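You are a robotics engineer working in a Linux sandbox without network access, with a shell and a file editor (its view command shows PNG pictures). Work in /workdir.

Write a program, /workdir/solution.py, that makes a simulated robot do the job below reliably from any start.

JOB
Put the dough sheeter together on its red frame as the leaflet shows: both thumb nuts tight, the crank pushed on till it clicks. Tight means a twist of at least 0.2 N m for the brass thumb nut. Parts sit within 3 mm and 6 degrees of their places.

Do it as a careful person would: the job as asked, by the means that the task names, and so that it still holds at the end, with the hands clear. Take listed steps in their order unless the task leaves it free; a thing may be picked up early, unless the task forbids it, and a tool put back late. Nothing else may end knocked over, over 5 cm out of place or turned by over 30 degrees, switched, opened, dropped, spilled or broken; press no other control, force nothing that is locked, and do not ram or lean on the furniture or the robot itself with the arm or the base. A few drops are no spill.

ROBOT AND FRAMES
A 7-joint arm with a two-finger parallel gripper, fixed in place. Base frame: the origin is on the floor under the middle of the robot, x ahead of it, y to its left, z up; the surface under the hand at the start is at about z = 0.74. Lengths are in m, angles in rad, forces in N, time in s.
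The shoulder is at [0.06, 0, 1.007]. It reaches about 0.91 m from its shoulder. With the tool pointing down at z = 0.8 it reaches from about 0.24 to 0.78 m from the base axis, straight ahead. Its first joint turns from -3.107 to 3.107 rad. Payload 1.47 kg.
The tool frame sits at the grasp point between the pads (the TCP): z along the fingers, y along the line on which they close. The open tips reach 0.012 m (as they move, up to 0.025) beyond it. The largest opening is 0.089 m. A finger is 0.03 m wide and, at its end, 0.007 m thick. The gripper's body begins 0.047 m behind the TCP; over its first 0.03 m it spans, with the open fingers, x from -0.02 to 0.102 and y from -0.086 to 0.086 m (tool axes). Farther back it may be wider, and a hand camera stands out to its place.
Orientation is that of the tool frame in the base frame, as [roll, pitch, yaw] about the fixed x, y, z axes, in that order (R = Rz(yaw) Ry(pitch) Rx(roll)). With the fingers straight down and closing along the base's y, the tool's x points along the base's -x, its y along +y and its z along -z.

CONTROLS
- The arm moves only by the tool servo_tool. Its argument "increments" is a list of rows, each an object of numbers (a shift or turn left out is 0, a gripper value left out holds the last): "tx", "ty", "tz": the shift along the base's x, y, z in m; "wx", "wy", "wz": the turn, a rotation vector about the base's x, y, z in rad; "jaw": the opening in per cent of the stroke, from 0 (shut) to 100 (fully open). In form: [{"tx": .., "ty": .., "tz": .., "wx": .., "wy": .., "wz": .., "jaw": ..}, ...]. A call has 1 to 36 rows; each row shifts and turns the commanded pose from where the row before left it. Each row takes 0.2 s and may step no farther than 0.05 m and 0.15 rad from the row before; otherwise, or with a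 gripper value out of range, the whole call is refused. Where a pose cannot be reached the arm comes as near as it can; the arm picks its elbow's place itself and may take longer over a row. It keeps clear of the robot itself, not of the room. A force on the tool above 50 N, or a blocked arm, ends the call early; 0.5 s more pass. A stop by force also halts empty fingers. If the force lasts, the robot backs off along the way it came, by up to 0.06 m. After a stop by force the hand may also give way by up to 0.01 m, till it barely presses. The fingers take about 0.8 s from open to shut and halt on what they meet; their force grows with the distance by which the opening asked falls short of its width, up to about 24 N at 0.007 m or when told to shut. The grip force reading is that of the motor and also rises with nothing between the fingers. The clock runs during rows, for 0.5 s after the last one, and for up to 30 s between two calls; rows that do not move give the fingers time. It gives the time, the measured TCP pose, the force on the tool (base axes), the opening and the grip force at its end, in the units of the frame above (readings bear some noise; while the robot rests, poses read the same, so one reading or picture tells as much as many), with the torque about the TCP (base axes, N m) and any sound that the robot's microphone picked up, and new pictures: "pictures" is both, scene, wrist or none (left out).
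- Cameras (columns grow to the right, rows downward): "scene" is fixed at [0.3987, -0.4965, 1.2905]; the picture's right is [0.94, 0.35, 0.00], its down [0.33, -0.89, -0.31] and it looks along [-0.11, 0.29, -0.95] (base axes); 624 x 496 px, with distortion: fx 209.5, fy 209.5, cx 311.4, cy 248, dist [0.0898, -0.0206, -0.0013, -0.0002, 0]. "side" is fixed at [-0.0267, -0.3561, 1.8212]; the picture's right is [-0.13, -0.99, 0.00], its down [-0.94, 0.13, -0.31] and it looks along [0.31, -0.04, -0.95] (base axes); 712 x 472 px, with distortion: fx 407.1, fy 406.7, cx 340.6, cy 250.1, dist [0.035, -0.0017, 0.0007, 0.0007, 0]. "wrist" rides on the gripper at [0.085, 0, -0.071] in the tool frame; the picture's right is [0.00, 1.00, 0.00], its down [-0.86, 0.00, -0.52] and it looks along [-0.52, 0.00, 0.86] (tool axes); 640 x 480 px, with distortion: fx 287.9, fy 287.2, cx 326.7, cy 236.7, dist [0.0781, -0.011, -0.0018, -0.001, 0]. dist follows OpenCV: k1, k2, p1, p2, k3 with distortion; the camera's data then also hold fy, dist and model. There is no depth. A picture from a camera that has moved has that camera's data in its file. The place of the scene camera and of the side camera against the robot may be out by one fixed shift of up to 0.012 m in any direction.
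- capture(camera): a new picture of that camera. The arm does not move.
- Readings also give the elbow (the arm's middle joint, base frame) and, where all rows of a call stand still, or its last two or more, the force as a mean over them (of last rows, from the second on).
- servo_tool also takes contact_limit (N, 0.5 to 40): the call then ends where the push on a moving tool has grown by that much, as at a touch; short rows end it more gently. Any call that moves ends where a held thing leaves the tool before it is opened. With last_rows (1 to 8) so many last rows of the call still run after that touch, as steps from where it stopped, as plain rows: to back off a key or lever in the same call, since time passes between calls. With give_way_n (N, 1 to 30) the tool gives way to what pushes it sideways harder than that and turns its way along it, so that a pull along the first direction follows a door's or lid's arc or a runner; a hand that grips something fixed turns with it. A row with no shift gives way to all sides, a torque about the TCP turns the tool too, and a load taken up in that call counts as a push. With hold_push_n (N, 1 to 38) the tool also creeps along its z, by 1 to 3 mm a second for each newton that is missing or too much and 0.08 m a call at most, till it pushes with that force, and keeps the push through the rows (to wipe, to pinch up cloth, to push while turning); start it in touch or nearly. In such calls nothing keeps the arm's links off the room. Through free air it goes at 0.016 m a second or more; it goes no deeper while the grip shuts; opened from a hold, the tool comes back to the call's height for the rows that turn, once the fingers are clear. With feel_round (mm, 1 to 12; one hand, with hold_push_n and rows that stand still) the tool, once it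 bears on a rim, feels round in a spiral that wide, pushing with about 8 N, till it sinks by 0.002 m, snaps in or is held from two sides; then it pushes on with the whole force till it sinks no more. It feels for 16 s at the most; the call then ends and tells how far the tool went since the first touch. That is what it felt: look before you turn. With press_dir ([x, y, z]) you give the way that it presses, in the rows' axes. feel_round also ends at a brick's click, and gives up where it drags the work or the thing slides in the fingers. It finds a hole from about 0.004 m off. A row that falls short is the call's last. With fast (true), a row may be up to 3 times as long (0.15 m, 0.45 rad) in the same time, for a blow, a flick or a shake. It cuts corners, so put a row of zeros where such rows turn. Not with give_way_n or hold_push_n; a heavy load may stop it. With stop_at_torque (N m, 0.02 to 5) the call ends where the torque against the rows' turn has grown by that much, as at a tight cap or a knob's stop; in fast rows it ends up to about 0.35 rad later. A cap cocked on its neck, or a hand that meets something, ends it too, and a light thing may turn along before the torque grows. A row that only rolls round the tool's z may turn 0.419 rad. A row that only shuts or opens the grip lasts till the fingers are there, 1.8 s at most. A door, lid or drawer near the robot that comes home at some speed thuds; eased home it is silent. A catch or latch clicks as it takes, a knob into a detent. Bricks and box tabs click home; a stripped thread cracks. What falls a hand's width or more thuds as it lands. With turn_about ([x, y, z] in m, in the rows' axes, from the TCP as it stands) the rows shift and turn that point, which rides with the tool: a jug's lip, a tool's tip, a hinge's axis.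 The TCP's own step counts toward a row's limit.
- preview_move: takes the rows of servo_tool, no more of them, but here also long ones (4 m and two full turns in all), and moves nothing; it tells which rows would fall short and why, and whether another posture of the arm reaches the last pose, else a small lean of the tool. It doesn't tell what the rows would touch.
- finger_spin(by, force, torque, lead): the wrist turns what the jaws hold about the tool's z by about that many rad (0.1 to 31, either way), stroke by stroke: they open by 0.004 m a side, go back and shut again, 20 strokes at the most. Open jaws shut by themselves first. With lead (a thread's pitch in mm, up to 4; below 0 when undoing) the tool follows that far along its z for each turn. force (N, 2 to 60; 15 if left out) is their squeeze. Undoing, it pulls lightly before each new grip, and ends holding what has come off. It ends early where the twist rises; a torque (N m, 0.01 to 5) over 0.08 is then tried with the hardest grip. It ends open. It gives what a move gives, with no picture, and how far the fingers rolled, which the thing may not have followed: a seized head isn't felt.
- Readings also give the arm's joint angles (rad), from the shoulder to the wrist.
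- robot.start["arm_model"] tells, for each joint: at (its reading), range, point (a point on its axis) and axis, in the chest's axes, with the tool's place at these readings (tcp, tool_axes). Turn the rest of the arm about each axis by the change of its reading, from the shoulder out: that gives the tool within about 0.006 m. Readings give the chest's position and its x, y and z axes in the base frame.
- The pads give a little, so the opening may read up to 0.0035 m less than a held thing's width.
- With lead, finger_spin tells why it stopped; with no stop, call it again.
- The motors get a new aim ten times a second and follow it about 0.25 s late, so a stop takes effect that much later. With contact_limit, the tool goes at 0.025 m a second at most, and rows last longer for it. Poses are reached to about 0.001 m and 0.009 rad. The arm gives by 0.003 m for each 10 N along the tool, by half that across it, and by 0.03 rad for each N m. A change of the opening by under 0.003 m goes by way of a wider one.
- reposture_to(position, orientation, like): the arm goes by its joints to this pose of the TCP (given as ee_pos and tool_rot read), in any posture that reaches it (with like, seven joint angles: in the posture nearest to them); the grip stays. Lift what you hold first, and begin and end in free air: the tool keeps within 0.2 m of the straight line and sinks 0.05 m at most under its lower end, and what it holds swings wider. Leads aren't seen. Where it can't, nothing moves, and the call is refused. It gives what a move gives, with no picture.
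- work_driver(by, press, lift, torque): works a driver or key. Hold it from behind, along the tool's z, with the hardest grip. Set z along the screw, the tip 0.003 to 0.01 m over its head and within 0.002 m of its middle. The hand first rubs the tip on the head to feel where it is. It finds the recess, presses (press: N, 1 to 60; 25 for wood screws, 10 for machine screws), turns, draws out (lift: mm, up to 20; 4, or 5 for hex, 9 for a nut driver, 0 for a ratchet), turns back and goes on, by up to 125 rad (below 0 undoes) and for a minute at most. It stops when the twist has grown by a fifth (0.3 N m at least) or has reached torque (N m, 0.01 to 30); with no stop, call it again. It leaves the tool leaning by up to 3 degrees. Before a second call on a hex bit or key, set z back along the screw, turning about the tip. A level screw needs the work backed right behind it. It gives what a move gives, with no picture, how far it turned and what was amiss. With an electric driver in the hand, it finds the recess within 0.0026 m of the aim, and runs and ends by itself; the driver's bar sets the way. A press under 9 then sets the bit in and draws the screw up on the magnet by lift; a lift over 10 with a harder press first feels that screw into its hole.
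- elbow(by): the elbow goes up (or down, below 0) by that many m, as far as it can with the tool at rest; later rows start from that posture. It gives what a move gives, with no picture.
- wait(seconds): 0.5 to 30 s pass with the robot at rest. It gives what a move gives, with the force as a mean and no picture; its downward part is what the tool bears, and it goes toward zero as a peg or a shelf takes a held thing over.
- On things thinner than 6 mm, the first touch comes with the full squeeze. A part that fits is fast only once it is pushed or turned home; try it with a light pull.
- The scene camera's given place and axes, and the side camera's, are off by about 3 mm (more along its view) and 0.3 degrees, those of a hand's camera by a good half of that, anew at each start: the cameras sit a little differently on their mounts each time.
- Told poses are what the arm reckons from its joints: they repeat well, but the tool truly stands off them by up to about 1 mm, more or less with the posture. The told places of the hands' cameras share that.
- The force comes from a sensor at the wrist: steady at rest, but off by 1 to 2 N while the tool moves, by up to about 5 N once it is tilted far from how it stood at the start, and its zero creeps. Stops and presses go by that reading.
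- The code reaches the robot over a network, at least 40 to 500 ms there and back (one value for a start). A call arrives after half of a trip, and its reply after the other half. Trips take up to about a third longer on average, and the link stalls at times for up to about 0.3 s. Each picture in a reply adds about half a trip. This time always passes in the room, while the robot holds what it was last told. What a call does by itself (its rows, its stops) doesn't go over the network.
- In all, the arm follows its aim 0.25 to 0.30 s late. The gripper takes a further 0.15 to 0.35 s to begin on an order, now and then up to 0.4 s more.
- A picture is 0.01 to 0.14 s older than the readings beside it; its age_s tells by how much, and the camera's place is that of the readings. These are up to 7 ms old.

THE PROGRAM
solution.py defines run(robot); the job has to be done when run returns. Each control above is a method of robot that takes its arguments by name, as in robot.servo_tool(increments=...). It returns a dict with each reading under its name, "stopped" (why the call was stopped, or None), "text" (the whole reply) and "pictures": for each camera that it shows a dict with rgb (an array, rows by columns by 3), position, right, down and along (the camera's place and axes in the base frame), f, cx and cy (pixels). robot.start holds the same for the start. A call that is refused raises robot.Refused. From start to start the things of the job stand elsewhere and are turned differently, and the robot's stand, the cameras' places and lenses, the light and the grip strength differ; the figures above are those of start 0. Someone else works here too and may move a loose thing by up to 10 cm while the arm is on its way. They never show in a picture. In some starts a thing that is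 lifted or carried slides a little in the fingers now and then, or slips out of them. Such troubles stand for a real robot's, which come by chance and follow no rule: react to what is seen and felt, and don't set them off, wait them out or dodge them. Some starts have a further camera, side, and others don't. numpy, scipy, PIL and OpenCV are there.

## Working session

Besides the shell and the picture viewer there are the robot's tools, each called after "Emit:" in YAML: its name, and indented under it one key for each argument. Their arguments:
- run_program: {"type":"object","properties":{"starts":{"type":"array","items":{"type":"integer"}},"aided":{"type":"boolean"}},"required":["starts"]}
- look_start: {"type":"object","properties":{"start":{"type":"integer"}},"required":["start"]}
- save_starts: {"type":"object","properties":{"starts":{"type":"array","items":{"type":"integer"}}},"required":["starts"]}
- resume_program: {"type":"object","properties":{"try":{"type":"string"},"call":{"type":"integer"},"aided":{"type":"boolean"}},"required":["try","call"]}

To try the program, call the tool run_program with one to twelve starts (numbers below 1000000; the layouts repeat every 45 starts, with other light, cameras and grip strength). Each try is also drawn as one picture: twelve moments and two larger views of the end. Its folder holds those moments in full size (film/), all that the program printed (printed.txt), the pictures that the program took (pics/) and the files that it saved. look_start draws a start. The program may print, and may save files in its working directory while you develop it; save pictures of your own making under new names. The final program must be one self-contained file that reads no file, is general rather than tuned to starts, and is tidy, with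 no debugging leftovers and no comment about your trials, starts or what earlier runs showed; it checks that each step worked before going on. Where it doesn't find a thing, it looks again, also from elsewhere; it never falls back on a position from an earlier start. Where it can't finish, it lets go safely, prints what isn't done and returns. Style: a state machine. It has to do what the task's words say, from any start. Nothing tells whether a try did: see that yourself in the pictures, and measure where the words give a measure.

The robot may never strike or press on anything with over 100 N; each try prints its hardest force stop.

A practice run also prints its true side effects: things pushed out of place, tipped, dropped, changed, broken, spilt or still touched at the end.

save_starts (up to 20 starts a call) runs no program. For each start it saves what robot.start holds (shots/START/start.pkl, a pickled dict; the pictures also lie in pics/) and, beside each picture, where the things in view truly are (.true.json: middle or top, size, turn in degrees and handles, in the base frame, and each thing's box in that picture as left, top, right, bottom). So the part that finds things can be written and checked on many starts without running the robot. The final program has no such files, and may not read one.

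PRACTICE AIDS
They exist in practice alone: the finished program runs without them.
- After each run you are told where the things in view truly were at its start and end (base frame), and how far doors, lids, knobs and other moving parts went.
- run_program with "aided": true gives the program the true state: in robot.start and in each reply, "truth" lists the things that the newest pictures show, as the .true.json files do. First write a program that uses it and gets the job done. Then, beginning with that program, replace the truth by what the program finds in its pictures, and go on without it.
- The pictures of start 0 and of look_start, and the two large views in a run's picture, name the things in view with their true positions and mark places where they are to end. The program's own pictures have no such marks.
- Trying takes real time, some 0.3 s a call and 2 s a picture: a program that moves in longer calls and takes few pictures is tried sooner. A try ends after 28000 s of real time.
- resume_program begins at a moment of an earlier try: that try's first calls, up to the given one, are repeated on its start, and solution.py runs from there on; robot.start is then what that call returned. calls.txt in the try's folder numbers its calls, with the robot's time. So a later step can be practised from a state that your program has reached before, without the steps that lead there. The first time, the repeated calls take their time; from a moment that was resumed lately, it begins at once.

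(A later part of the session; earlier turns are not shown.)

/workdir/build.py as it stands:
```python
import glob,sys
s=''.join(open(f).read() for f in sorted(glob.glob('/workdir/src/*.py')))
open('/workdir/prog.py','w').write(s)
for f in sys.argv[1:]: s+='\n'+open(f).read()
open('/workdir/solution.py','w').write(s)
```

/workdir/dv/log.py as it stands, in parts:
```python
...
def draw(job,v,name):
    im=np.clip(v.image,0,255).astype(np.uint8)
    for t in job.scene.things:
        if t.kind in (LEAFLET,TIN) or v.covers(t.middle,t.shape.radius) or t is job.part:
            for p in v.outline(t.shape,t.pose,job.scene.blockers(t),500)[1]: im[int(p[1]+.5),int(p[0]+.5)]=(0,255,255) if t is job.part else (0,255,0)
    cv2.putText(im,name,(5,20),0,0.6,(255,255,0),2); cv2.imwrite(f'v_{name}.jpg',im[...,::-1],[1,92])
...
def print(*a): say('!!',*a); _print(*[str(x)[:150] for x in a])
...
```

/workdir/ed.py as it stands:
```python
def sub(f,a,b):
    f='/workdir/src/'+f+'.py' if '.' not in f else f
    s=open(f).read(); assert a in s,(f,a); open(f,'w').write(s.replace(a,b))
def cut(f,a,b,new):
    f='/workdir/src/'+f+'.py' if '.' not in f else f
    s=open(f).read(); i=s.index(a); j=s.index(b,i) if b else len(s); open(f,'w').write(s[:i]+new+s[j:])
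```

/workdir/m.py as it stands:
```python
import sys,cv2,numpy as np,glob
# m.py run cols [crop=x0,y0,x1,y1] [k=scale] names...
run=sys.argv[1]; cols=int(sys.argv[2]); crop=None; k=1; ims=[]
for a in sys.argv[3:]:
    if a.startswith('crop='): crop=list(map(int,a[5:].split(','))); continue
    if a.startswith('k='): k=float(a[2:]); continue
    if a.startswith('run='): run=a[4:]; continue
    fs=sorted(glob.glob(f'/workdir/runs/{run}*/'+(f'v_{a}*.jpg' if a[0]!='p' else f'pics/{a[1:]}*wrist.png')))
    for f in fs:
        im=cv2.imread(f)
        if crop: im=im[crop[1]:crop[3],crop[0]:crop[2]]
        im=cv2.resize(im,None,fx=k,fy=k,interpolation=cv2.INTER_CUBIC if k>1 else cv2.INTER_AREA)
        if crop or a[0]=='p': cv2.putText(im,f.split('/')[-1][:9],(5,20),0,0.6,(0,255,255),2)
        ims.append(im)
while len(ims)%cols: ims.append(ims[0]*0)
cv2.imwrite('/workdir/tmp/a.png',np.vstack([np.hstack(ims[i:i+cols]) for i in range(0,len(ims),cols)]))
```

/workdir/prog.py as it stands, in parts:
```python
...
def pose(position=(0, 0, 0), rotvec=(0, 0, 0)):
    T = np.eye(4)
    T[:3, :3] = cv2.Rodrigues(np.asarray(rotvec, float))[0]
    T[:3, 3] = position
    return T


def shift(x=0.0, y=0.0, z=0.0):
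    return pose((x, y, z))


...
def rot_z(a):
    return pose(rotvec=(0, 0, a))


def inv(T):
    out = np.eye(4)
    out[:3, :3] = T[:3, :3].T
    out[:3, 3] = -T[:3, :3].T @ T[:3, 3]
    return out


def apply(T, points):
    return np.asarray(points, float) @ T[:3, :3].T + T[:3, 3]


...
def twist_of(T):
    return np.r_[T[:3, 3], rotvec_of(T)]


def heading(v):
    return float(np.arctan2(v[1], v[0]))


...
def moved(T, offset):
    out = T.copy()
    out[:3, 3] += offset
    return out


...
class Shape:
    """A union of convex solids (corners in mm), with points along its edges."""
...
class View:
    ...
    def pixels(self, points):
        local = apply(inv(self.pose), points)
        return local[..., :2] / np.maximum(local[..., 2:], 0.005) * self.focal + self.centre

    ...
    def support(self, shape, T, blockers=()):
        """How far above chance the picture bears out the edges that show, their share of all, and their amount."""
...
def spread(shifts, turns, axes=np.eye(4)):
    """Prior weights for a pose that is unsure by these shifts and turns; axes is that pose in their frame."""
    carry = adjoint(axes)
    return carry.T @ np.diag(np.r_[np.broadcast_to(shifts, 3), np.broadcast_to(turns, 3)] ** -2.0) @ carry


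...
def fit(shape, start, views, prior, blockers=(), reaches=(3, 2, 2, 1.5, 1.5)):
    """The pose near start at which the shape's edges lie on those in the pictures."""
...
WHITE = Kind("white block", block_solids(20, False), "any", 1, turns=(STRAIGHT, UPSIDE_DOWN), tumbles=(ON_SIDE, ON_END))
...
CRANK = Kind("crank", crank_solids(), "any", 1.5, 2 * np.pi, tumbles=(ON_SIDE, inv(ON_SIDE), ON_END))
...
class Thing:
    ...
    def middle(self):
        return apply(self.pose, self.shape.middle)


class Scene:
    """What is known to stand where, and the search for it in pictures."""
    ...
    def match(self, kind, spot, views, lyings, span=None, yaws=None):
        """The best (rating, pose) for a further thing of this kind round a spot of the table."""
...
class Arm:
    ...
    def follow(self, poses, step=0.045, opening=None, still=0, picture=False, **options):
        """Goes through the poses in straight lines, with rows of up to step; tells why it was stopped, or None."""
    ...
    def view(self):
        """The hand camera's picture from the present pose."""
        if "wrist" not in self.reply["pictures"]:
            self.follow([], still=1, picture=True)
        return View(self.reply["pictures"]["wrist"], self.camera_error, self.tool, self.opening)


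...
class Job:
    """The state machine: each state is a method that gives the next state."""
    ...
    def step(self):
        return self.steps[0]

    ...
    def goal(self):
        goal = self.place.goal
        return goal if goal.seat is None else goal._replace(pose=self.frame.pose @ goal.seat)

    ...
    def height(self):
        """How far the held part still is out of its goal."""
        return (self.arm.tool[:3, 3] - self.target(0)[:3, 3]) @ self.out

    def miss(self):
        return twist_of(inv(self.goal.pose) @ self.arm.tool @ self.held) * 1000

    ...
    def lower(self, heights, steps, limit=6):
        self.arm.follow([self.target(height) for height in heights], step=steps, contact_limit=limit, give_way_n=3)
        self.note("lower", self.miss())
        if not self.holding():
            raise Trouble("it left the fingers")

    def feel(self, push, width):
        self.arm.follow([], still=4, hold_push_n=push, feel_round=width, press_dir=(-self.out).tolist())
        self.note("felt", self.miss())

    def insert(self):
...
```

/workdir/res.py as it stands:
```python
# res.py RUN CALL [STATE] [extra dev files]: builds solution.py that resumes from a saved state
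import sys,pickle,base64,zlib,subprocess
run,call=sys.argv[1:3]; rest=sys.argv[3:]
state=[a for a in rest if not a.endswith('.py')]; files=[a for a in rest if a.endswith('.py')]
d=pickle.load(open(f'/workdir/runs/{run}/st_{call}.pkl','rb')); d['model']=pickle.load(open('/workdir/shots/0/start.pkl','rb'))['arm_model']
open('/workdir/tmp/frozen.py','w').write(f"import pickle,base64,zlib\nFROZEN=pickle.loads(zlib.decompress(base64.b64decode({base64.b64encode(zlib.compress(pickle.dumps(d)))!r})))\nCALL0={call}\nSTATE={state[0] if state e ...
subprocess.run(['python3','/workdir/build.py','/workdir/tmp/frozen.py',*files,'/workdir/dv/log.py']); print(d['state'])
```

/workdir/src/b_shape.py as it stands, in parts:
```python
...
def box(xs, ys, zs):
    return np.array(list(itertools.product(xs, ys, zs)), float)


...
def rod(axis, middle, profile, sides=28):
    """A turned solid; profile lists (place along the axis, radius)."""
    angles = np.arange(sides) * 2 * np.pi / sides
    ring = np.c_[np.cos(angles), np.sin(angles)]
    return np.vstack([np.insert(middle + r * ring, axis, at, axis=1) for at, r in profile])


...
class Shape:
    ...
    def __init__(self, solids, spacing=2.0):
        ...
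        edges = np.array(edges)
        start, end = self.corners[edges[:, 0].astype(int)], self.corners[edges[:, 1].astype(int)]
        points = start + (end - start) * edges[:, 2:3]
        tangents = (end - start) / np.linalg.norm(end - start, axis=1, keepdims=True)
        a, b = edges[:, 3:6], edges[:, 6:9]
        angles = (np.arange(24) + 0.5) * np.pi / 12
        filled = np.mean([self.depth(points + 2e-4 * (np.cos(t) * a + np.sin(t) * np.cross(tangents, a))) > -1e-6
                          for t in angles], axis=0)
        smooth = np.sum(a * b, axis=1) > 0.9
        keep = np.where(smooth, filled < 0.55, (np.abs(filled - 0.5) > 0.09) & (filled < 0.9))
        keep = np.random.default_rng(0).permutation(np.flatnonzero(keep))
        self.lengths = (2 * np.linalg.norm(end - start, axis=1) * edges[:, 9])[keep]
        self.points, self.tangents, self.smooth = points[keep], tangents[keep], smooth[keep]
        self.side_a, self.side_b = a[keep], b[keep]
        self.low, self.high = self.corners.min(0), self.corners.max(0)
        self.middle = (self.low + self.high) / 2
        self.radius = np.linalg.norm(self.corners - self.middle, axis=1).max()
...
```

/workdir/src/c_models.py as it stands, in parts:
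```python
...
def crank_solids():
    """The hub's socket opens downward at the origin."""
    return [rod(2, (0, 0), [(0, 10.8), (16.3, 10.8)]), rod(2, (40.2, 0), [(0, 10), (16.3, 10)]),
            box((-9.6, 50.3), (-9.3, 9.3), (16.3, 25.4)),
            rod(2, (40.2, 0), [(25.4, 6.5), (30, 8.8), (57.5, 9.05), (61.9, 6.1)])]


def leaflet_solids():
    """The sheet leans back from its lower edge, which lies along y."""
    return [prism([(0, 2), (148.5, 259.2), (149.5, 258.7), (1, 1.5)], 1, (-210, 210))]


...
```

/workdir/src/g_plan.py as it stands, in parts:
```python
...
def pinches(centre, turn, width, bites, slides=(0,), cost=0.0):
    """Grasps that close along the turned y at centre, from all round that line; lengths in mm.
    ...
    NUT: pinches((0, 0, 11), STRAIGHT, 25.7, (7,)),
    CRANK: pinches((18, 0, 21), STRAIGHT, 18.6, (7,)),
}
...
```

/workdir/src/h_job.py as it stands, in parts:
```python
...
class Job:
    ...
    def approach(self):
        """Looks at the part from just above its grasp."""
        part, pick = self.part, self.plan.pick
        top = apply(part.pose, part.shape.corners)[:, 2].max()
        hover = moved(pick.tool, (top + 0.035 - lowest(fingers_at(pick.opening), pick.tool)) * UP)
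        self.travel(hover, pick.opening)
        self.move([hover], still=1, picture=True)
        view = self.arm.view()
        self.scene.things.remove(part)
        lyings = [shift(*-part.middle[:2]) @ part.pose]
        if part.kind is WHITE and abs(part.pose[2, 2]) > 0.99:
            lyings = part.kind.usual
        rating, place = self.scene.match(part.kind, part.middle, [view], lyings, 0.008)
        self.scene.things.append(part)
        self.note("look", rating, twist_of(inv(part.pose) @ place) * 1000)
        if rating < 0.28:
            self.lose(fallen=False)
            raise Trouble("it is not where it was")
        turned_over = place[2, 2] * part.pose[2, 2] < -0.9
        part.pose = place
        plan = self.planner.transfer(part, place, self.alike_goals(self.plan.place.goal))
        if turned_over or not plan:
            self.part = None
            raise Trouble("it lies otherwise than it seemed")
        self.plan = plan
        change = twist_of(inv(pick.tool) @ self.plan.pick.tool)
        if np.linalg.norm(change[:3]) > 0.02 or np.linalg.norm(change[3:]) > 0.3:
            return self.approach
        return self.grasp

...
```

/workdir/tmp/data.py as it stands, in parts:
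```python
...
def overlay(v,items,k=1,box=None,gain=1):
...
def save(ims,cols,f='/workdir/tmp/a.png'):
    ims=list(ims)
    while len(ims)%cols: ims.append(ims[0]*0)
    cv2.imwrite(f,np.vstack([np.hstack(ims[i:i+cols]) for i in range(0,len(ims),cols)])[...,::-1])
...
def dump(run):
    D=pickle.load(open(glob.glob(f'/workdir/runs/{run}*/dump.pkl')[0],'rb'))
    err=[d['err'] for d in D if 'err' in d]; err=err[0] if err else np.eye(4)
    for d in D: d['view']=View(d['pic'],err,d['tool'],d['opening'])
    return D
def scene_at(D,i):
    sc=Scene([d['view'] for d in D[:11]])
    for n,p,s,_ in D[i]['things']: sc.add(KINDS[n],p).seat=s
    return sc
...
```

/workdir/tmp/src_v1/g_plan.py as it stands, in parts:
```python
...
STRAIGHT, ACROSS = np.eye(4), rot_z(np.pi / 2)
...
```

View /workdir/tmp/a.png

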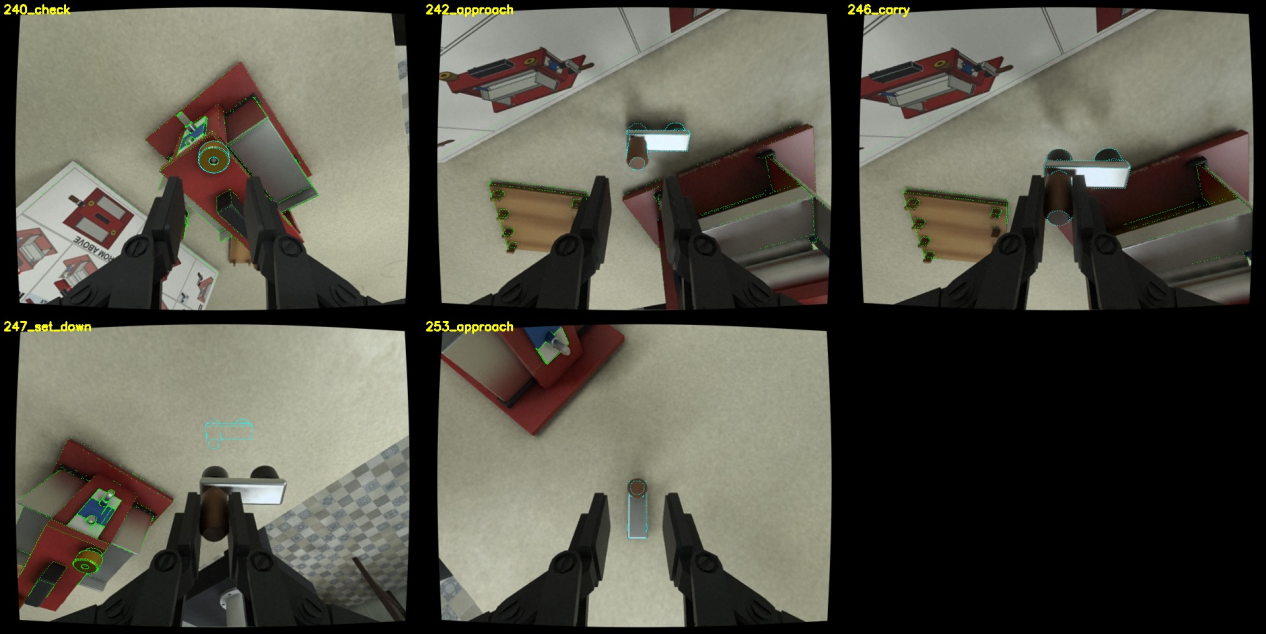

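```bash
cd /workdir && ls runs/016_start2/*.pkl; sed -n '1,3p;248,256p' runs/016_start2/calls.txt | cut -c1-150; wc -l runs/016_start2/calls.txt; cat > tmp/e1.py <<'E'
import sys; sys.path.insert(0,'/workdir')
from ed import *
sub('src/g_plan.py','''CRANK: pinches((18, 0, 21), STRAIGHT, 18.6, (7,)),''','''CRANK: pinches((18, 0, 21), STRAIGHT, 21.8, (7,)),''')
E
python3 tmp/e1.py; python3 - <<'E'
import sys; sys.path.insert(0,'/workdir/tmp')
from data import *
D=dump('016')
d=[d for d in D if d['call']==253][0]
G=d['grasp'][0]; print(twist_of(G)*1000); print(G)
print('tip',apply(G,[0,0,0.025])*1000, 'corners',apply(G,[[-0.011,0,0.025],[0.011,0,0.025],[-0.015,0,-0.01],[0.015,0,-0.01]])*1000)
E
```

```text
runs/016_start2/dump.pkl
runs/016_start2/st_185.pkl
runs/016_start2/st_194.pkl
runs/016_start2/st_198.pkl
runs/016_start2/st_207.pkl
runs/016_start2/st_218.pkl
runs/016_start2/st_227.pkl
runs/016_start2/st_240.pkl
runs/016_start2/st_251.pkl
runs/016_start2/st_258.pkl
runs/016_start2/st_265.pkl
runs/016_start2/st_272.pkl
1 1.1 s servo_tool
2 5.1 s reposture_to
3 6.4 s servo_tool
248 1119.6 s servo_tool
249 1121.1 s servo_tool
250 1122.5 s servo_tool
251 1125.4 s servo_tool
252 1129.8 s servo_tool
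253 1131.1 s servo_tool
254 1132.6 s servo_tool
255 1136.3 s servo_tool
256 1137.9 s servo_tool
277 runs/016_start2/calls.txt
[   6.43    0.     34.79 2952.13   -0.   1074.49]
[[ 0.77 -0.    0.64  0.01]
 [ 0.   -1.   -0.    0.  ]
 [ 0.64  0.   -0.77  0.03]
 [ 0.    0.    0.    1.  ]]
tip [22.5  -0.   15.64] corners [[ 14.07  -0.     8.57]
 [ 30.93  -0.    22.71]
 [-11.49   0.    32.81]
 [ 11.49   0.    52.09]]
```

```bash
cd /workdir; sed -i 's/STRAIGHT, 21.8, (7,))/STRAIGHT, 22, (7,))/' src/g_plan.py; cat > dv/crank.py <<'E'
def push_on(self):
    arm, entry = self.arm, self.step.entry
    def shot(n): arm.view(); draw(self,SHOTS[-1],f'{CALLS[0]:03d}_{n}')
    self.lower([entry + 0.002, -0.003], [0.003, 0.001], 5)
    shot('low')
    if self.height() > 0.012:
        self.feel(6,2); shot('felt')
    if self.height() > 0.012:
        for a in (0.25,-0.25,0):
            T=self.goal.pose@rot_z(a)@shift(z=self.height())@inv(self.held)
            arm.follow([T],hold_push_n=5,press_dir=(-self.out).tolist()); self.note('turn',self.miss())
            if self.height()<0.012: break
        shot('turned')
    for f in (10,20,30):
        arm.follow([],still=10,hold_push_n=f,press_dir=(-self.out).tolist()); self.note('push',self.miss())
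        if 'click' in arm.reply['text']: break
    shot('pushed')
    arm.follow([moved(arm.tool,0.006*self.out)],step=0.001,contact_limit=5); self.note('pull',self.miss())
    return self.release
Job.push_on=push_on
SB=1
E
python3 res.py 016_start2 251 dv/crank.py
```

```text
approach
```

Emit:
resume_program:
  try: "016_start2"
  call: 251

```text
start 2: the program ran to its end; ended at 1182 s after 19 calls; force stops 0; side effects: sheeter crank is still touched; picture: runs/017_start2/film.png
truly, at the start (base frame, m): sheeter frame middle [0.487, -0.024, 0.81], turned -84.0 degrees; crumb tray middle [0.308, -0.214, 0.749], turned 150.0 degrees; long drive roller middle [0.523, 0.228, 0.763], turned -31.0 degrees; short roller middle [0.59, 0.2, 0.763], turned -31.0 degrees; white bearing block middle [0.638, -0.232, 0.75], turned -102.0 degrees; white bearing block middle [0.48, -0.289, 0.75], turned -93.0 degrees; blue gap block middle [0.31, -0.086, 0.756], turned -166.0 degrees; feed table middle [0.355, 0.203, 0.781], turned -75.0 degrees; white bearing block middle [0.482, -0.197, 0.75], turned -66.0 degrees; white bearing block middle [0.482, -0.414, 0.75], turned -101.0 degrees; blue gap block middle [0.288, -0.456, 0.756], turned -32.0 degrees; feed table middle [0.505, 0.447, 0.781], turned -37.0 degrees; top bridge middle [0.655, -0.344, 0.755], turned 170.0 degrees; brass thumb nut middle [0.697, -0.233, 0.748], turned -1.0 degrees; brass thumb nut middle [0.399, -0.182, 0.748], turned -21.0 degrees; crank middle [0.632, 0.023, 0.771], turned 67.0 degrees
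truly, at the end (base frame, m): sheeter frame middle [0.487, -0.024, 0.81], turned -85.0 degrees; long drive roller middle [0.488, -0.034, 0.804], turned 5.0 degrees; white bearing block middle [0.48, 0.055, 0.845], turned -84.0 degrees; blue gap block middle [0.48, 0.056, 0.82], turned -85.0 degrees; feed table middle [0.436, -0.029, 0.793], turned -85.0 degrees; white bearing block middle [0.479, 0.056, 0.794], turned -85.0 degrees; feed table middle [0.536, -0.02, 0.793], turned -85.0 degrees; top bridge middle [0.487, -0.024, 0.871], turned 96.0 degrees; brass thumb nut middle [0.502, 0.058, 0.872], turned -138.0 degrees; brass thumb nut middle [0.471, -0.106, 0.872], turned 176.0 degrees; crank middle [0.33, -0.383, 0.773], turned -135.0 degrees
crank, set_down: it did not reach the table
crank, set_down: it did not reach the table
left: [('crank', 1)]
```

```bash
cd /workdir; python3 lg.py 017 252-280 | cut -c1-260; python3 m.py 017 3 k=0.66 25 26
```

```text
##### 017_start2
 #252 t1129.7 servo16 [425.8 -303.5 862.6] F [-0.3 -0.5 0.7] M [0.01 0.02 0.02] w34.7  
 #253 t1131.0 servo2 [426.9 -302.9 862.4] F [-0.2 -0.2 0.8] M [-0.03 0.02 0. ] w34.7  PIC 
 look 0.4 [44.08 0.61 -0. -0.01 -0.02 -3137.87]
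 plan 5.4 grasp 0.0 pick 3.0 tilt 40 open 38 place 2.4 tilt 50
== approach crank cpu0
 #254 t1138.9 servo32 [447.9 -280.6 892.2] F [-0.9 0. 0.9] M [0.06 -0.15 0.1 ] w38.1  
 #255 t1140.2 servo2 [448.1 -281.1 862.6] F [-1. -0.1 1.3] M [0.08 -0.19 0.11] w38.1  PIC 
 look 0.45 [43.65 -0.54 -0.01 0.1 0.03 3098.45]
 plan 5.3 grasp 0.0 pick 2.9 tilt 40 open 38 place 2.4 tilt 50
== approach crank cpu1
 #256 t1148.1 servo32 [425.3 -303.2 891.6] F [-0.3 -0.1 0.7] M [-0.03 0.01 0. ] w38.1  
 #257 t1149.3 servo2 [426.6 -302.2 862.2] F [0. -0.1 0.9] M [-0.05 0.06 0.01] w38.1  PIC 
 look 0.46 [0.56 -0.01 -0.01 0.02 -0.05 24.73]
 plan 5.3 grasp 0.0 pick 2.9 tilt 40 open 38 place 2.4 tilt 50
== grasp crank cpu1
 #258 t1150.9 servo1 [426.8 -302.1 843.1] F [0. -0.6 0.8] M [0.01 0.05 0.04] w38.1  
 #259 t1154.5 servo14 {cl: 8} [427.4 -301.9 773.8] F [-0.3 -0.3 0.8] M [-0.03 0.03 -0.01] w38.1  
 #260 t1156.2 servo1 [427.3 -301.7 773.7] F [0.1 -0.5 1.3] M [-0.02 0.03 0. ] w22.0  
 #261 t1158.5 servo7 [427.4 -301.9 813.9] F [0.2 -0.2 0.2] M [-0.05 0.07 0.03] w22.0  PIC 
== carry crank cpu1
 held 0.36 [3.31 -0.14 -1.52 -1.88 47.68 0.39] [0.32 0.34 0.36 0.11 0.09]
 #262 t1160.7 servo3 [407.7 -322.2 800.6] F [0.1 -0.1 0. ] M [-0.05 0.08 0.02] w22.0  PIC 
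== set_down crank cpu2
 held 0.37 [4.78 -0.34 -2.09 -0.01 50.34 -1.19] [0.32 0.23 0.29 0.31 0.37]
 #263 t1163.3 servo17 {cl: 3} [408.4 -323. 777.2] F [0.1 0. 1. ] M [-0.02 0.05 0.03] w22.0 q357 [-0.14 0.86 -2.4 ] el 1.25 stopped in row 7: TOUCH
!! crank, set_down: it did not reach the table
== recover crank cpu2
 #264 t1164.8 servo3 [407.6 -323.3 791.1] F [-0.1 0.1 0.3] M [-0.1 0.03 -0.03] w22.0  
 #265 t1167.7 servo10 [407.2 -322.9 929.9] F [0.4 -0.1 0.1] M [-0.05 0.11 0.02] w22.0  
== carry crank cpu2
 #266 t1168.7 servo1 [407.5 -323. 930. ] F [-0.2 -0.4 -0.2] M [-0.01 0.03 0.01] w22.0  PIC 
 held 0.42 [-0.08 0.04 -0.08 -0.91 -0.08 -0.53] [0.42 0.36 0.31 0.36 0.22]
 #267 t1176.4 servo31 [338.3 -372.6 796.7] F [-0.9 0.3 0.3] M [0.01 -0.16 0.11] w22.0  PIC 
 #268 t1177.9 elbow0 {by: 0.3} [338.8 -372.7 797. ] F [-0.7 0. 0.1] M [0.06 -0.14 0.08] w22.0  out of reach, approached as far as the arm can: row 1
== set_down crank cpu3
 #269 t1179.0 servo1 [338.5 -372.6 796.8] F [-0.8 0.1 0.4] M [0.05 -0.16 0.09] w22.0  PIC 
 held 0.49 [-0.79 0.12 -0.77 -0.69 -0.15 1.27] [0.49 0.43 0.43 0.43 0.4 ]
 #270 t1181.3 servo16 {cl: 3} [338.2 -373.8 777.2] F [-1. 0.3 1.7] M [0.01 -0.18 0.13] w22.0  stopped in row 6: TOUCH
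!! crank, set_down: it did not reach the table
!! left: [(crank, 1)]
```

View /workdir/tmp/a.png

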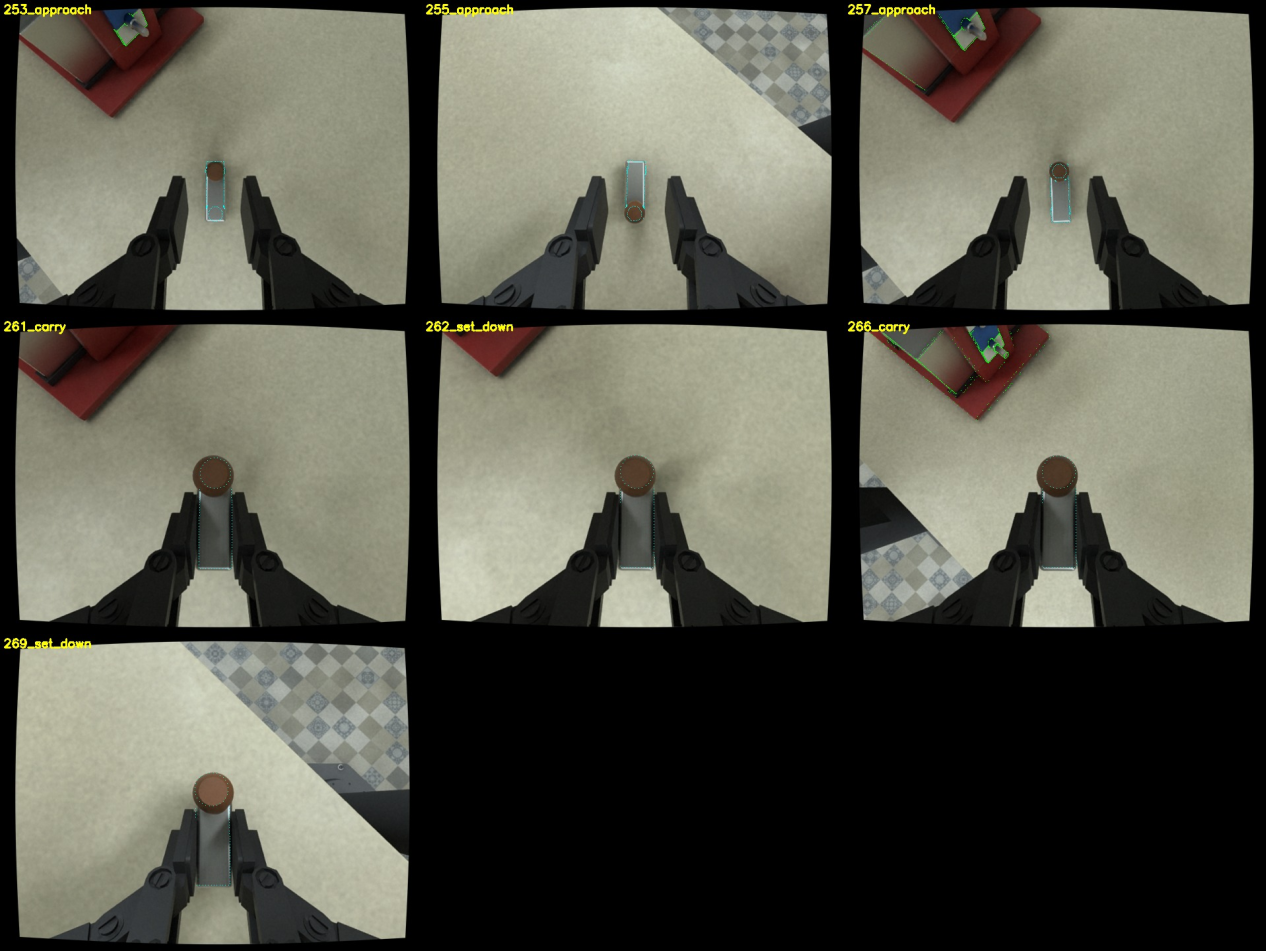

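```bash
cd /workdir && cat > tmp/t23.py <<'E'
from data import *
D=dump('016'); E=dump('017')
def at(D,c): return [d for d in D if d['call']==c][0]
a=at(D,246); b=at(E,261); c=at(E,269); f=at(D,242)
items=[(a['view'],a['tool']@a['held']),(b['view'],b['tool']@shift(0,-0.0008,0)@inv(b['grasp'][0])),(c['view'],c['tool']@shift(0,-0.0008,0)@inv(b['grasp'][0]))]
if __name__=='__main__':
    ims=[]
    for v,T in items:
        m=v.pixels(apply(T,CRANK.shape.middle)).astype(int); box=(m[0]-70,m[1]-95,m[0]+70,m[1]+105)
        ims.append(overlay(v,[(CRANK.shape,T)],4,box,1.7))
    save(ims,3)
E
cd tmp && OMP_NUM_THREADS=1 python3 t23.py
```

```text
(no output)
```

View /workdir/tmp/a.png

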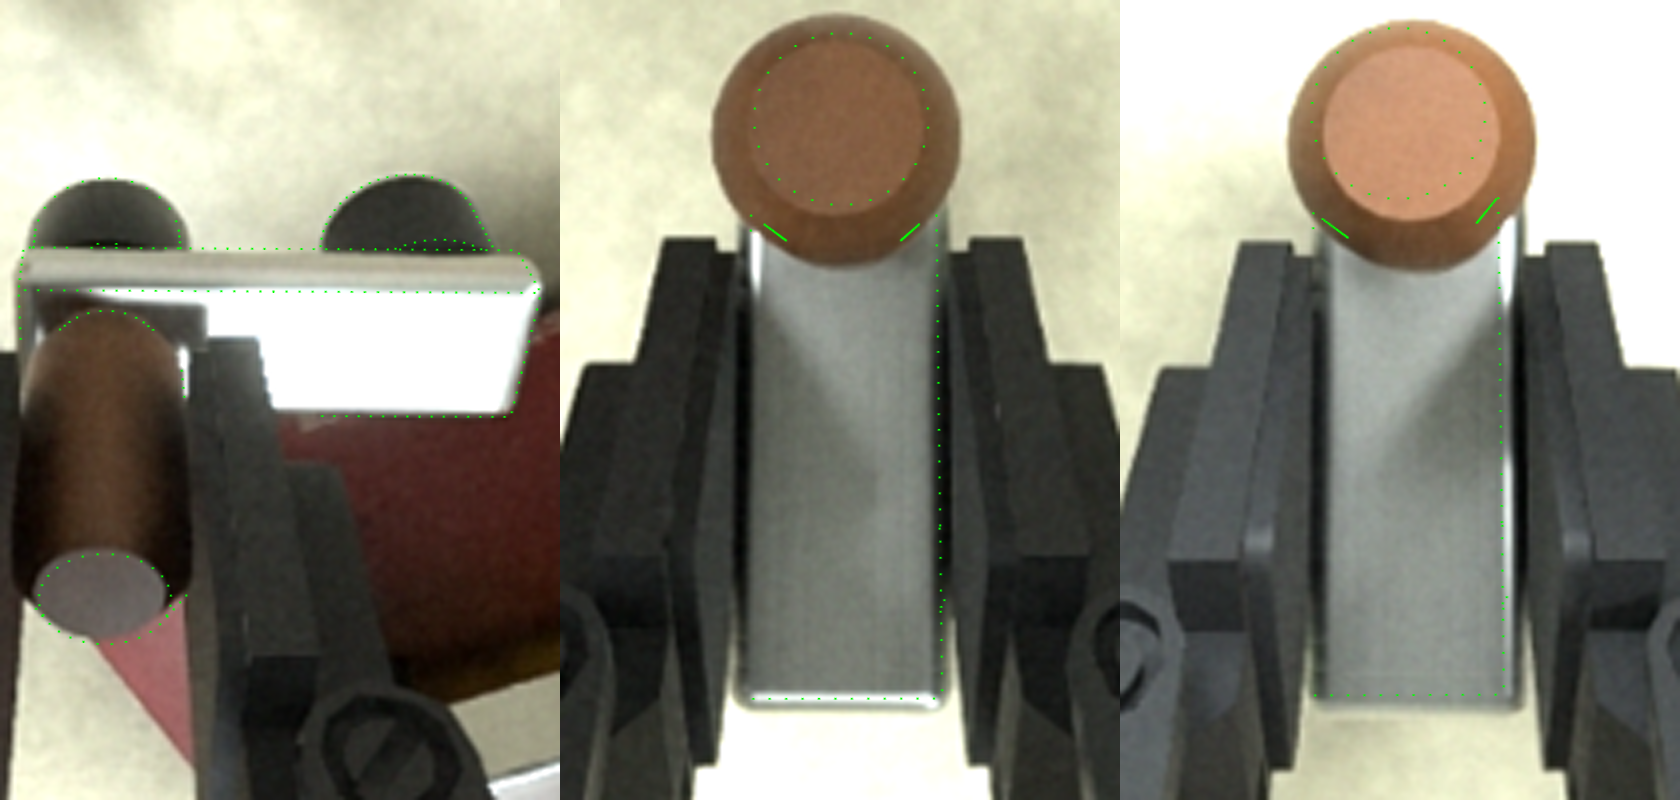

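```bash
cd /workdir && cat > tmp/e1.py <<'E'
import sys; sys.path.insert(0,'/workdir')
from ed import *
sub('src/b_shape.py','smooth = np.sum(a * b, axis=1) > 0.9','smooth = np.sum(a * b, axis=1) > 0.8')
cut('src/c_models.py','    return [rod(2, (0, 0), [(0, 10.8)','\n\ndef leaflet','''    arm = np.vstack([box((-9.4, 49.4), (-9.4, 9.4), (16.2, 25.8)), box((-10.8, 50.8), (-10.8, 10.8), (17.6, 24.4))])
    return [rod(2, (0, 0), [(0, 10.8), (16.2, 10.8)]), rod(2, (40, 0), [(0, 10), (16.2, 10)]), arm,
            rod(2, (40, 0), [(25.8, 6.1), (30, 9), (58, 9), (62, 6.1)])]
''')
E
python3 tmp/e1.py; python3 build.py; cat > tmp/t24.py <<'E'
from t23 import *
items.append((f['view'],[t for t in f['things'] if t[3]][0][1]))
ims=[]
for v,T0 in items:
    T=fit(CRANK.shape,T0,[v],spread(0.003,0.05),(),(4,3,2,2,1.5,1.5,1.5))
    print(np.array(v.support(CRANK.shape,T0)),np.array(v.support(CRANK.shape,T)),twist_of(inv(T0)@T)*1000)
    m=v.pixels(apply(T,CRANK.shape.middle)).astype(int); box=(m[0]-70,m[1]-95,m[0]+70,m[1]+105)
    ims.append(overlay(v,[(CRANK.shape,T)],3,box,1.7))
save(ims,4)
for c in (253,255,257):
    d=at(E,c); sc=scene_at(E,[x['call'] for x in E].index(c)); p=[t for t in sc.things if t.kind is CRANK][0]; sc.things.remove(p); sc.chroma=Scene([d['view']]).chroma
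    for y in (0,np.pi):
        r,T=sc.match(CRANK,p.middle,[d['view']],[shift(*-p.middle[:2])@p.pose],0.008,y+np.radians(np.arange(-9,10,3))); print(c,round(r,2),round(np.degrees(heading(T[:3,0]))))
E
cd tmp && OMP_NUM_THREADS=1 python3 t24.py
```

```text
[  0.28   0.8  229.39] [  0.44   0.81 226.89] [-0.66  0.9  -1.96 -3.34 21.65 32.03]
[  0.29   0.65 127.16] [  0.54   0.72 146.09] [ -0.02   0.71   0.35  -6.73  -9.18 -17.92]
[  0.07   0.65 127.32] [  0.49   0.63 120.24] [ -0.39   0.45   0.13  16.65 -15.92  -9.22]
[  0.28   1.   208.15] [  0.35   1.   202.57] [-0.27  2.12 -3.41  3.68  5.92  3.12]
253 0.34 -133
253 0.44 47
255 0.47 47
255 0.29 -134
257 0.45 47
257 0.33 -135
```

View /workdir/tmp/a.png

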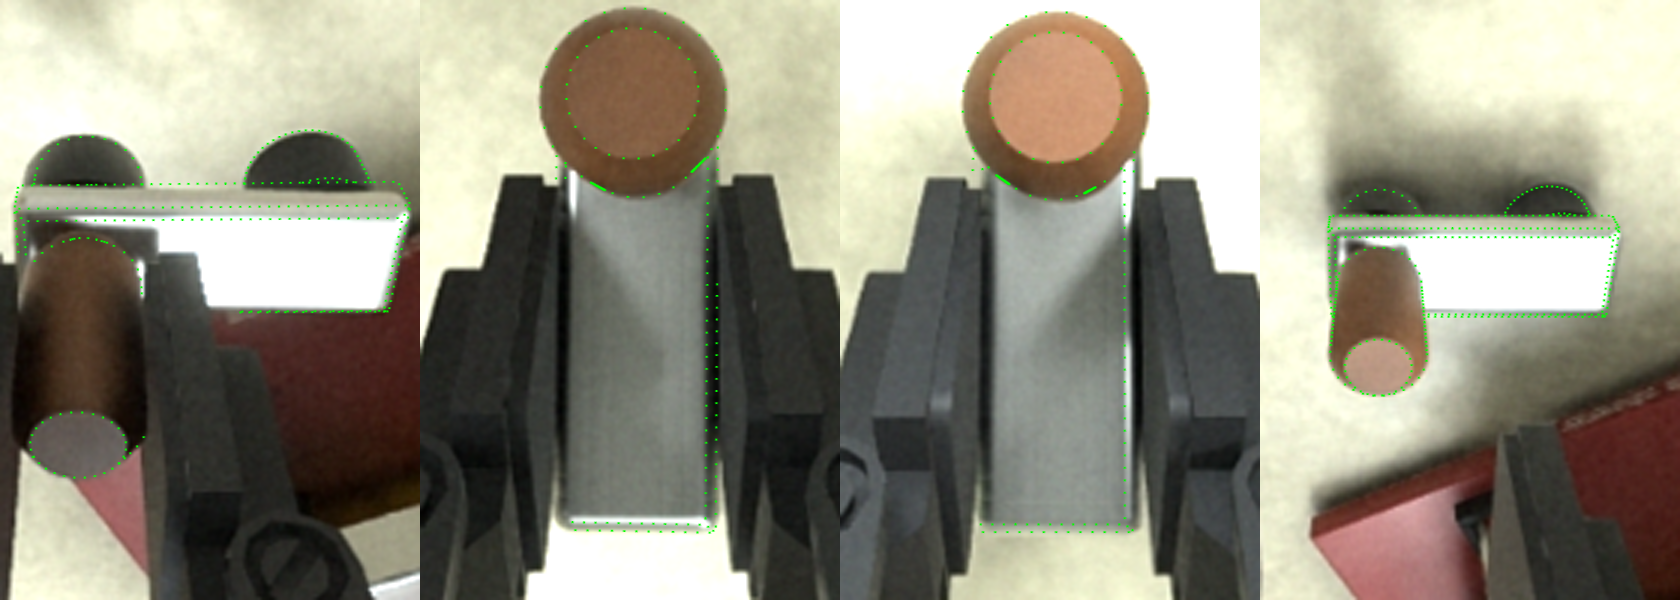

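```bash
cd /workdir && cat > tmp/t25.py <<'E'
from t23 import *
items.append((f['view'],[t for t in f['things'] if t[3]][0][1]))
d=at(E,257); items.append((d['view'],[t for t in d['things'] if t[3]][0][1]))
d=at(D,247); items.append((d['view'],d['tool']@a['held']))
def mk(w,x0,x1,z0,z1,ch=0):
    arm=box((x0,x1),(-w,w),(z0,z1))
    return Shape([rod(2, (0, 0), [(0, 10.8), (z0, 10.8)]), rod(2, (40, 0), [(0, 10), (z0, 10)]), arm,rod(2, (40, 0), [(z1, 6.3), (30, 9), (58, 9), (62, 6.1)])],1.5)
for p in ((9.3,-9.6,50.3,16.3,25.4),(9.6,-10,50,16.3,25.4),(9.6,-10.4,50,16.3,25.4),(9.9,-10.4,49.8,16.4,25.3),(9.3,-10.2,49.8,16.4,25.4)):
    S=mk(*p); print(p)
    R=[];W=[]
    for v,T0 in items:
        T=fit(S,T0,[v],spread(0.003,0.05),(),(4,3,2,2,1.5,1.5,1.5))
        R.append(v.support(S,T).rating); W.append(np.linalg.norm(twist_of(inv(T0)@T).reshape(2,3),axis=1)*1000)
    print(np.array(R),np.mean(R).round(3),np.array(W).T.round(1).tolist())
E
cd tmp && OMP_NUM_THREADS=1 python3 t25.py
```

```text
(9.3, -9.6, 50.3, 16.3, 25.4)
[0.52 0.51 0.49 0.54 0.46 0.52] 0.507 [[0.9, 1.0, 0.6, 1.2, 0.8, 1.7], [17.8, 14.5, 21.0, 4.1, 2.9, 21.0]]
(9.6, -10, 50, 16.3, 25.4)
[0.5  0.52 0.47 0.46 0.44 0.54] 0.49 [[1.8, 1.6, 0.7, 2.0, 1.5, 2.6], [18.2, 38.0, 29.0, 15.6, 20.0, 30.0]]
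(9.6, -10.4, 50, 16.3, 25.4)
[0.49 0.48 0.46 0.45 0.44 0.55] 0.48 [[1.8, 0.9, 0.8, 2.6, 2.3, 3.1], [17.7, 18.0, 33.8, 21.1, 21.9, 31.2]]
(9.9, -10.4, 49.8, 16.4, 25.3)
[0.5  0.5  0.47 0.44 0.42 0.35] 0.447 [[2.8, 1.2, 1.2, 2.7, 2.0, 1.7], [24.0, 29.0, 38.3, 28.9, 19.7, 20.7]]
(9.3, -10.2, 49.8, 16.4, 25.4)
[0.51 0.52 0.48 0.52 0.47 0.52] 0.504 [[1.6, 1.1, 0.3, 2.2, 1.7, 2.2], [19.6, 21.9, 27.9, 5.9, 11.2, 20.7]]
```

```bash
cd /workdir && cat > tmp/e1.py <<'E'
import sys; sys.path.insert(0,'/workdir')
from ed import *
cut('src/c_models.py','    arm = np.vstack([box((-9.4','\n\ndef leaflet','''    return [rod(2, (0, 0), [(0, 10.8), (16.3, 10.8)]), rod(2, (40, 0), [(0, 10), (16.3, 10)]),
            box((-9.6, 50.3), (-9.3, 9.3), (16.3, 25.4)), rod(2, (40, 0), [(25.4, 6.3), (30, 9), (58, 9), (62, 6.1)])]
''')
sub('src/h_job.py','''        rating, place = self.scene.match(part.kind, part.middle, [view], lyings, 0.008)
        self.scene.things.append(part)
''','''        rating, place = self.scene.match(part.kind, part.middle, [view], lyings, 0.008)
        if part.kind is not WHITE:
            unturned = self.scene.match(part.kind, part.middle, [view], lyings, 0.008, np.radians(np.arange(-9, 10, 3)))
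            rating, place = unturned if unturned[0] > rating - 0.05 else (rating, place)
        self.scene.things.append(part)
''')
E
python3 tmp/e1.py; python3 res.py 016_start2 251 dv/crank.py
```

```text
approach
```

Emit:
resume_program:
  try: "016_start2"
  call: 251

```text
start 2: the program ran to its end; ended at 1259 s after 39 calls; force stops 0; side effects: none; picture: runs/018_start2/film.png
truly, at the start (base frame, m): sheeter frame middle [0.487, -0.024, 0.81], turned -84.0 degrees; crumb tray middle [0.308, -0.214, 0.749], turned 150.0 degrees; long drive roller middle [0.523, 0.228, 0.763], turned -31.0 degrees; short roller middle [0.59, 0.2, 0.763], turned -31.0 degrees; white bearing block middle [0.638, -0.232, 0.75], turned -102.0 degrees; white bearing block middle [0.48, -0.289, 0.75], turned -93.0 degrees; blue gap block middle [0.31, -0.086, 0.756], turned -166.0 degrees; feed table middle [0.355, 0.203, 0.781], turned -75.0 degrees; white bearing block middle [0.482, -0.197, 0.75], turned -66.0 degrees; white bearing block middle [0.482, -0.414, 0.75], turned -101.0 degrees; blue gap block middle [0.288, -0.456, 0.756], turned -32.0 degrees; feed table middle [0.505, 0.447, 0.781], turned -37.0 degrees; top bridge middle [0.655, -0.344, 0.755], turned 170.0 degrees; brass thumb nut middle [0.697, -0.233, 0.748], turned -1.0 degrees; brass thumb nut middle [0.399, -0.182, 0.748], turned -21.0 degrees; crank middle [0.632, 0.023, 0.771], turned 67.0 degrees
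truly, at the end (base frame, m): sheeter frame middle [0.486, -0.018, 0.81], turned -85.0 degrees; crumb tray middle [0.486, -0.019, 0.761], turned 95.0 degrees; long drive roller middle [0.487, -0.028, 0.804], turned 5.0 degrees; short roller middle [0.486, -0.02, 0.835], turned -175.0 degrees; white bearing block middle [0.492, -0.098, 0.794], turned -85.0 degrees; white bearing block middle [0.479, 0.062, 0.845], turned -85.0 degrees; blue gap block middle [0.479, 0.062, 0.82], turned -85.0 degrees; feed table middle [0.436, -0.022, 0.793], turned -85.0 degrees; white bearing block middle [0.479, 0.062, 0.794], turned -85.0 degrees; blue gap block middle [0.493, -0.099, 0.82], turned 95.0 degrees; feed table middle [0.535, -0.014, 0.793], turned -85.0 degrees; top bridge middle [0.486, -0.019, 0.871], turned 95.0 degrees; brass thumb nut middle [0.502, 0.063, 0.872], turned -138.0 degrees; brass thumb nut middle [0.47, -0.1, 0.872], turned 176.0 degrees; crank middle [0.497, -0.147, 0.783], turned 10.0 degrees; leaflet middle [0.799, 0.057, 0.873], turned -86.0 degrees
crank, release: the arm fell short
crank, grasp: the fingers did not close on the part
left: [('crank', 1)]
```

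```bash
cd /workdir; python3 lg.py 018 256-290 | cut -c1-300; python3 m.py 018 3 k=0.66 26 27
```

```text
##### 018_start2
 #256 t1138.5 servo1 [428.2 -303.6 774.3] F [-0.2 -0.2 1.1] M [-0.03 0.04 0.02] w22.0  
 #257 t1140.8 servo7 [427.2 -304. 814. ] F [0.1 -0.4 0. ] M [-0.01 0.06 0.03] w22.0  PIC 
== carry crank cpu1
 held 0.45 [0.03 -0.46 0.01 -2.46 -0.35 -8.62] [0.45 0.38 0.38 0.28 0.35]
 #258 t1146.9 servo24 [502. -181.9 896.8] F [-0.1 -0.5 0.4] M [-0.1 -0.05 -0.01] w22.0  PIC 
== align crank cpu1
 held 0.36 [-0.4 0.1 -0.4 1.94 -0.2 9.64] [0.36 0.27 0.25 0.33 0.19]
 frame 0.51 150.96 [-0.34 0.07 0.15 0.02 -0.09 -0.03]
 miss [-100.65 0.3 26.1 3.84 -0.43 -6.87]
 #259 t1152.9 servo22 {cl: 8} [502.1 -175.5 795.7] F [-0.1 0. 0.1] M [-0.11 -0.04 0.01] w22.0  PIC 
 held 0.5 [-0.12 -0.28 -0.12 2.39 -0.13 8.61] [0.5 0.42 0.42 0.42 0.23]
 frame 0.52 133.56 [0.09 0.33 -0.1 0.21 0.14 0.33]
 miss [0.11 1.36 19.81 11.38 1.53 -3.03]
 #260 t1154.7 servo2 {cl: 8} [501. -177.2 795.7] F [-0.1 -0.2 0.2] M [-0.1 -0.05 0.01] w22.0  
== push_on crank cpu2
 #261 t1160.4 servo23 {cl: 5, give_way_n: 3} [499.3 -155.6 796.3] F [-0.2 -1.6 0.3] M [-0.04 -0.05 -0.02] w22.0  heard: snap | stopped in row 23: TOUCH
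 lower [-0.32 0.26 -0.3 4.39 -2.5 -3.02]
 #262 t1161.5 servo1 [499.3 -155.6 796.3] F [-0.1 -0.9 0.4] M [-0.07 -0.07 -0.02] w22.0  PIC 
 #263 t1164.6 servo10 {hold_push_n: 10, press_dir: [-0.09718697704119134, 0.9952649801960749, 0.0015200950303729548]} [498.5 -155.3 796.5] F [0.6 -10. -1.3] M [-0.09 -0.05 0.06] w22.0  
 push [-0.25 -0.3 -0.73 10.42 -10.48 -2.99]
 #264 t1167.5 servo10 {hold_push_n: 20, press_dir: [-0.09718697704119134, 0.9952649801960749, 0.0015200950303729548]} [497.7 -154.9 797.4] F [2.8 -20.2 -3.8] M [-0.35 -0.07 0.05] w22.0  
 push [-0.6 -0.7 -1.3 20.99 -26.44 -1.73]
 #265 t1170.4 servo10 {hold_push_n: 30, press_dir: [-0.09718697704119134, 0.9952649801960749, 0.0015200950303729548]} [496.3 -148.4 797.5] F [3.4 -27.6 -5.4] M [-0.56 -0.09 0. ] w22.0  
 push [-0.21 -1.26 -7.98 27.03 -40.42 -1.84]
 #266 t1171.4 servo1 [496.3 -148.4 797.5] F [3.5 -27.4 -5.3] M [-0.58 -0.08 0.01] w22.0  PIC 
 #267 t1173.8 servo6 {cl: 5} [497.8 -148.1 797.1] F [1.5 -20. -4.7] M [-0.63 -0.11 0. ] w22.0  
 pull [0.09 0.05 -8.12 20.52 -37.44 -3.06]
== release crank cpu2
 #268 t1175.3 servo3 {give_way_n: 2} [497.8 -148.1 797. ] F [1.4 -20. -4.5] M [-0.66 -0.12 -0.02] w22.0  
 #269 t1177.1 servo1 [497.6 -147.5 797. ] F [-0.1 -0.3 0.7] M [-0.07 -0.04 -0.01] w36.0  
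 #270 t1180.0 servo10 [497.5 -131.8 924.6] F [-0.2 -0.3 0.9] M [-0.08 -0.04 0. ] w36.0  PIC 
!! crank, release: the arm fell short
== recover crank cpu2
 #271 t1181.3 servo1 [497.5 -132.8 929.5] F [0.1 -0.4 0.9] M [-0.07 -0.04 0.02] w36.0  
== choose crank cpu2
 plan 5.3 grasp 0.0 pick 2.9 tilt 40 open 38 place 2.4 tilt 50
== find crank cpu2
 #272 t1183.1 servo4 [496.9 -131.8 1100.8] F [-0.4 -0.1 0.9] M [-0.08 -0.09 -0.02] w88.7  
 #273 t1185.5 repos0 [335.7 -452.4 1100.4] F [-0.5 0. 1.1] M [0.05 -0.01 0.03] w88.7  
 #274 t1186.8 servo2 [337.3 -451.7 1099.2] F [-0.1 -0.1 0.8] M [0.06 0.03 0.02] w88.7  PIC 
 #275 t1189.3 servo7 [515.5 -269.2 1100.2] F [-0.1 0.3 0.8] M [-0.02 0.03 0. ] w88.7  PIC 
 #276 t1191.7 servo7 [589.4 -23.2 1100.1] F [-0.4 -0.2 0.9] M [0.04 0. 0.02] w88.7  PIC 
 #277 t1194.3 servo7 [538.8 228. 1100.1] F [-0.5 -0.1 0.9] M [-0.02 -0.02 -0.03] w88.7  PIC 
 #278 t1196.8 servo7 [374.4 424.9 1100.5] F [0.3 -0.4 0.9] M [0. 0.05 0.01] w88.7  PIC 
 #279 t1199.5 servo7 [138.5 524.4 1100. ] F [0. 0. 1.1] M [-0.07 0.01 -0.01] w88.7 q357 [1.03 0.44 -0.3 ] el 1.29 PIC 
 #280 t1201.8 servo5 [212. 683.3 1139.1] F [-0.4 0.1 0.3] M [-0.05 -0.06 -0.03] w88.7  PIC 
 #281 t1204.8 servo10 [559.9 489.4 1140.4] F [0.2 -0.7 0.6] M [0.02 0.06 0.06] w88.7 q357 [0.84 -0.47 0.3 ] el 1.27 PIC 
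 #282 t1208.0 servo10 [745. 140.1 1140.6] F [0.2 -0.1 0.8] M [0. 0.11 0.02] w88.7  PIC 
 #283 t1211.2 servo10 [710.3 -256.7 1139.7] F [0. -0.2 0.6] M [0.05 0.07 0.03] w88.7  PIC 
 #284 t1214.4 servo10 [465.4 -569.9 1139.5] F [-0.4 0. 0.7] M [0.05 0.02 0.05] w88.7  PIC 
 #285 t1216.4 servo5 [375.9 -386.5 1099.9] F [-0.4 -0.1 1. ] M [0.06 -0.03 0.02] w88.7  
 fallen 0.32 [0.5 -0. 0.86 0. 0. -1.49]
== choose crank cpu344
 plan 5.5 grasp 0.0 pick 0.1 tilt 10 open 34 place 5.4 tilt 10
== approach crank cpu346
 #286 t1250.9 servo13 [508.8 -40.5 986.3] F [-0.5 0. 1. ] M [-0.01 -0.11 0.02] w34.1  
 #287 t1252.2 servo2 [508.3 -40.1 987.9] F [-0.5 -0.1 0.8] M [0.01 -0.1 0.02] w34.1  PIC 
 look 0.32 [0.09 2.65 0. -0.01 -0.01 28.19]
 plan 5.5 grasp 0.0 pick 0.1 tilt 10 open 34 place 5.4 tilt 10
== grasp crank cpu347
 #288 t1254.3 servo1 [512.4 -39.2 967.8] F [-0.5 -0.1 1.1] M [0.01 -0.1 0.03] w34.1  
 #289 t1256.8 servo8 {cl: 8} [512.3 -40.1 929.6] F [-0.7 0.5 1.1] M [-0.07 -0.12 0.03] w34.1  
 #290 t1258.5 servo1 [512.1 -40.3 929.4] F [-0.5 0.3 0.9] M [-0.04 -0.09 0.02] w0.0  
!! crank, grasp: the fingers did not close on the part
!! left: [(crank, 1)]
```

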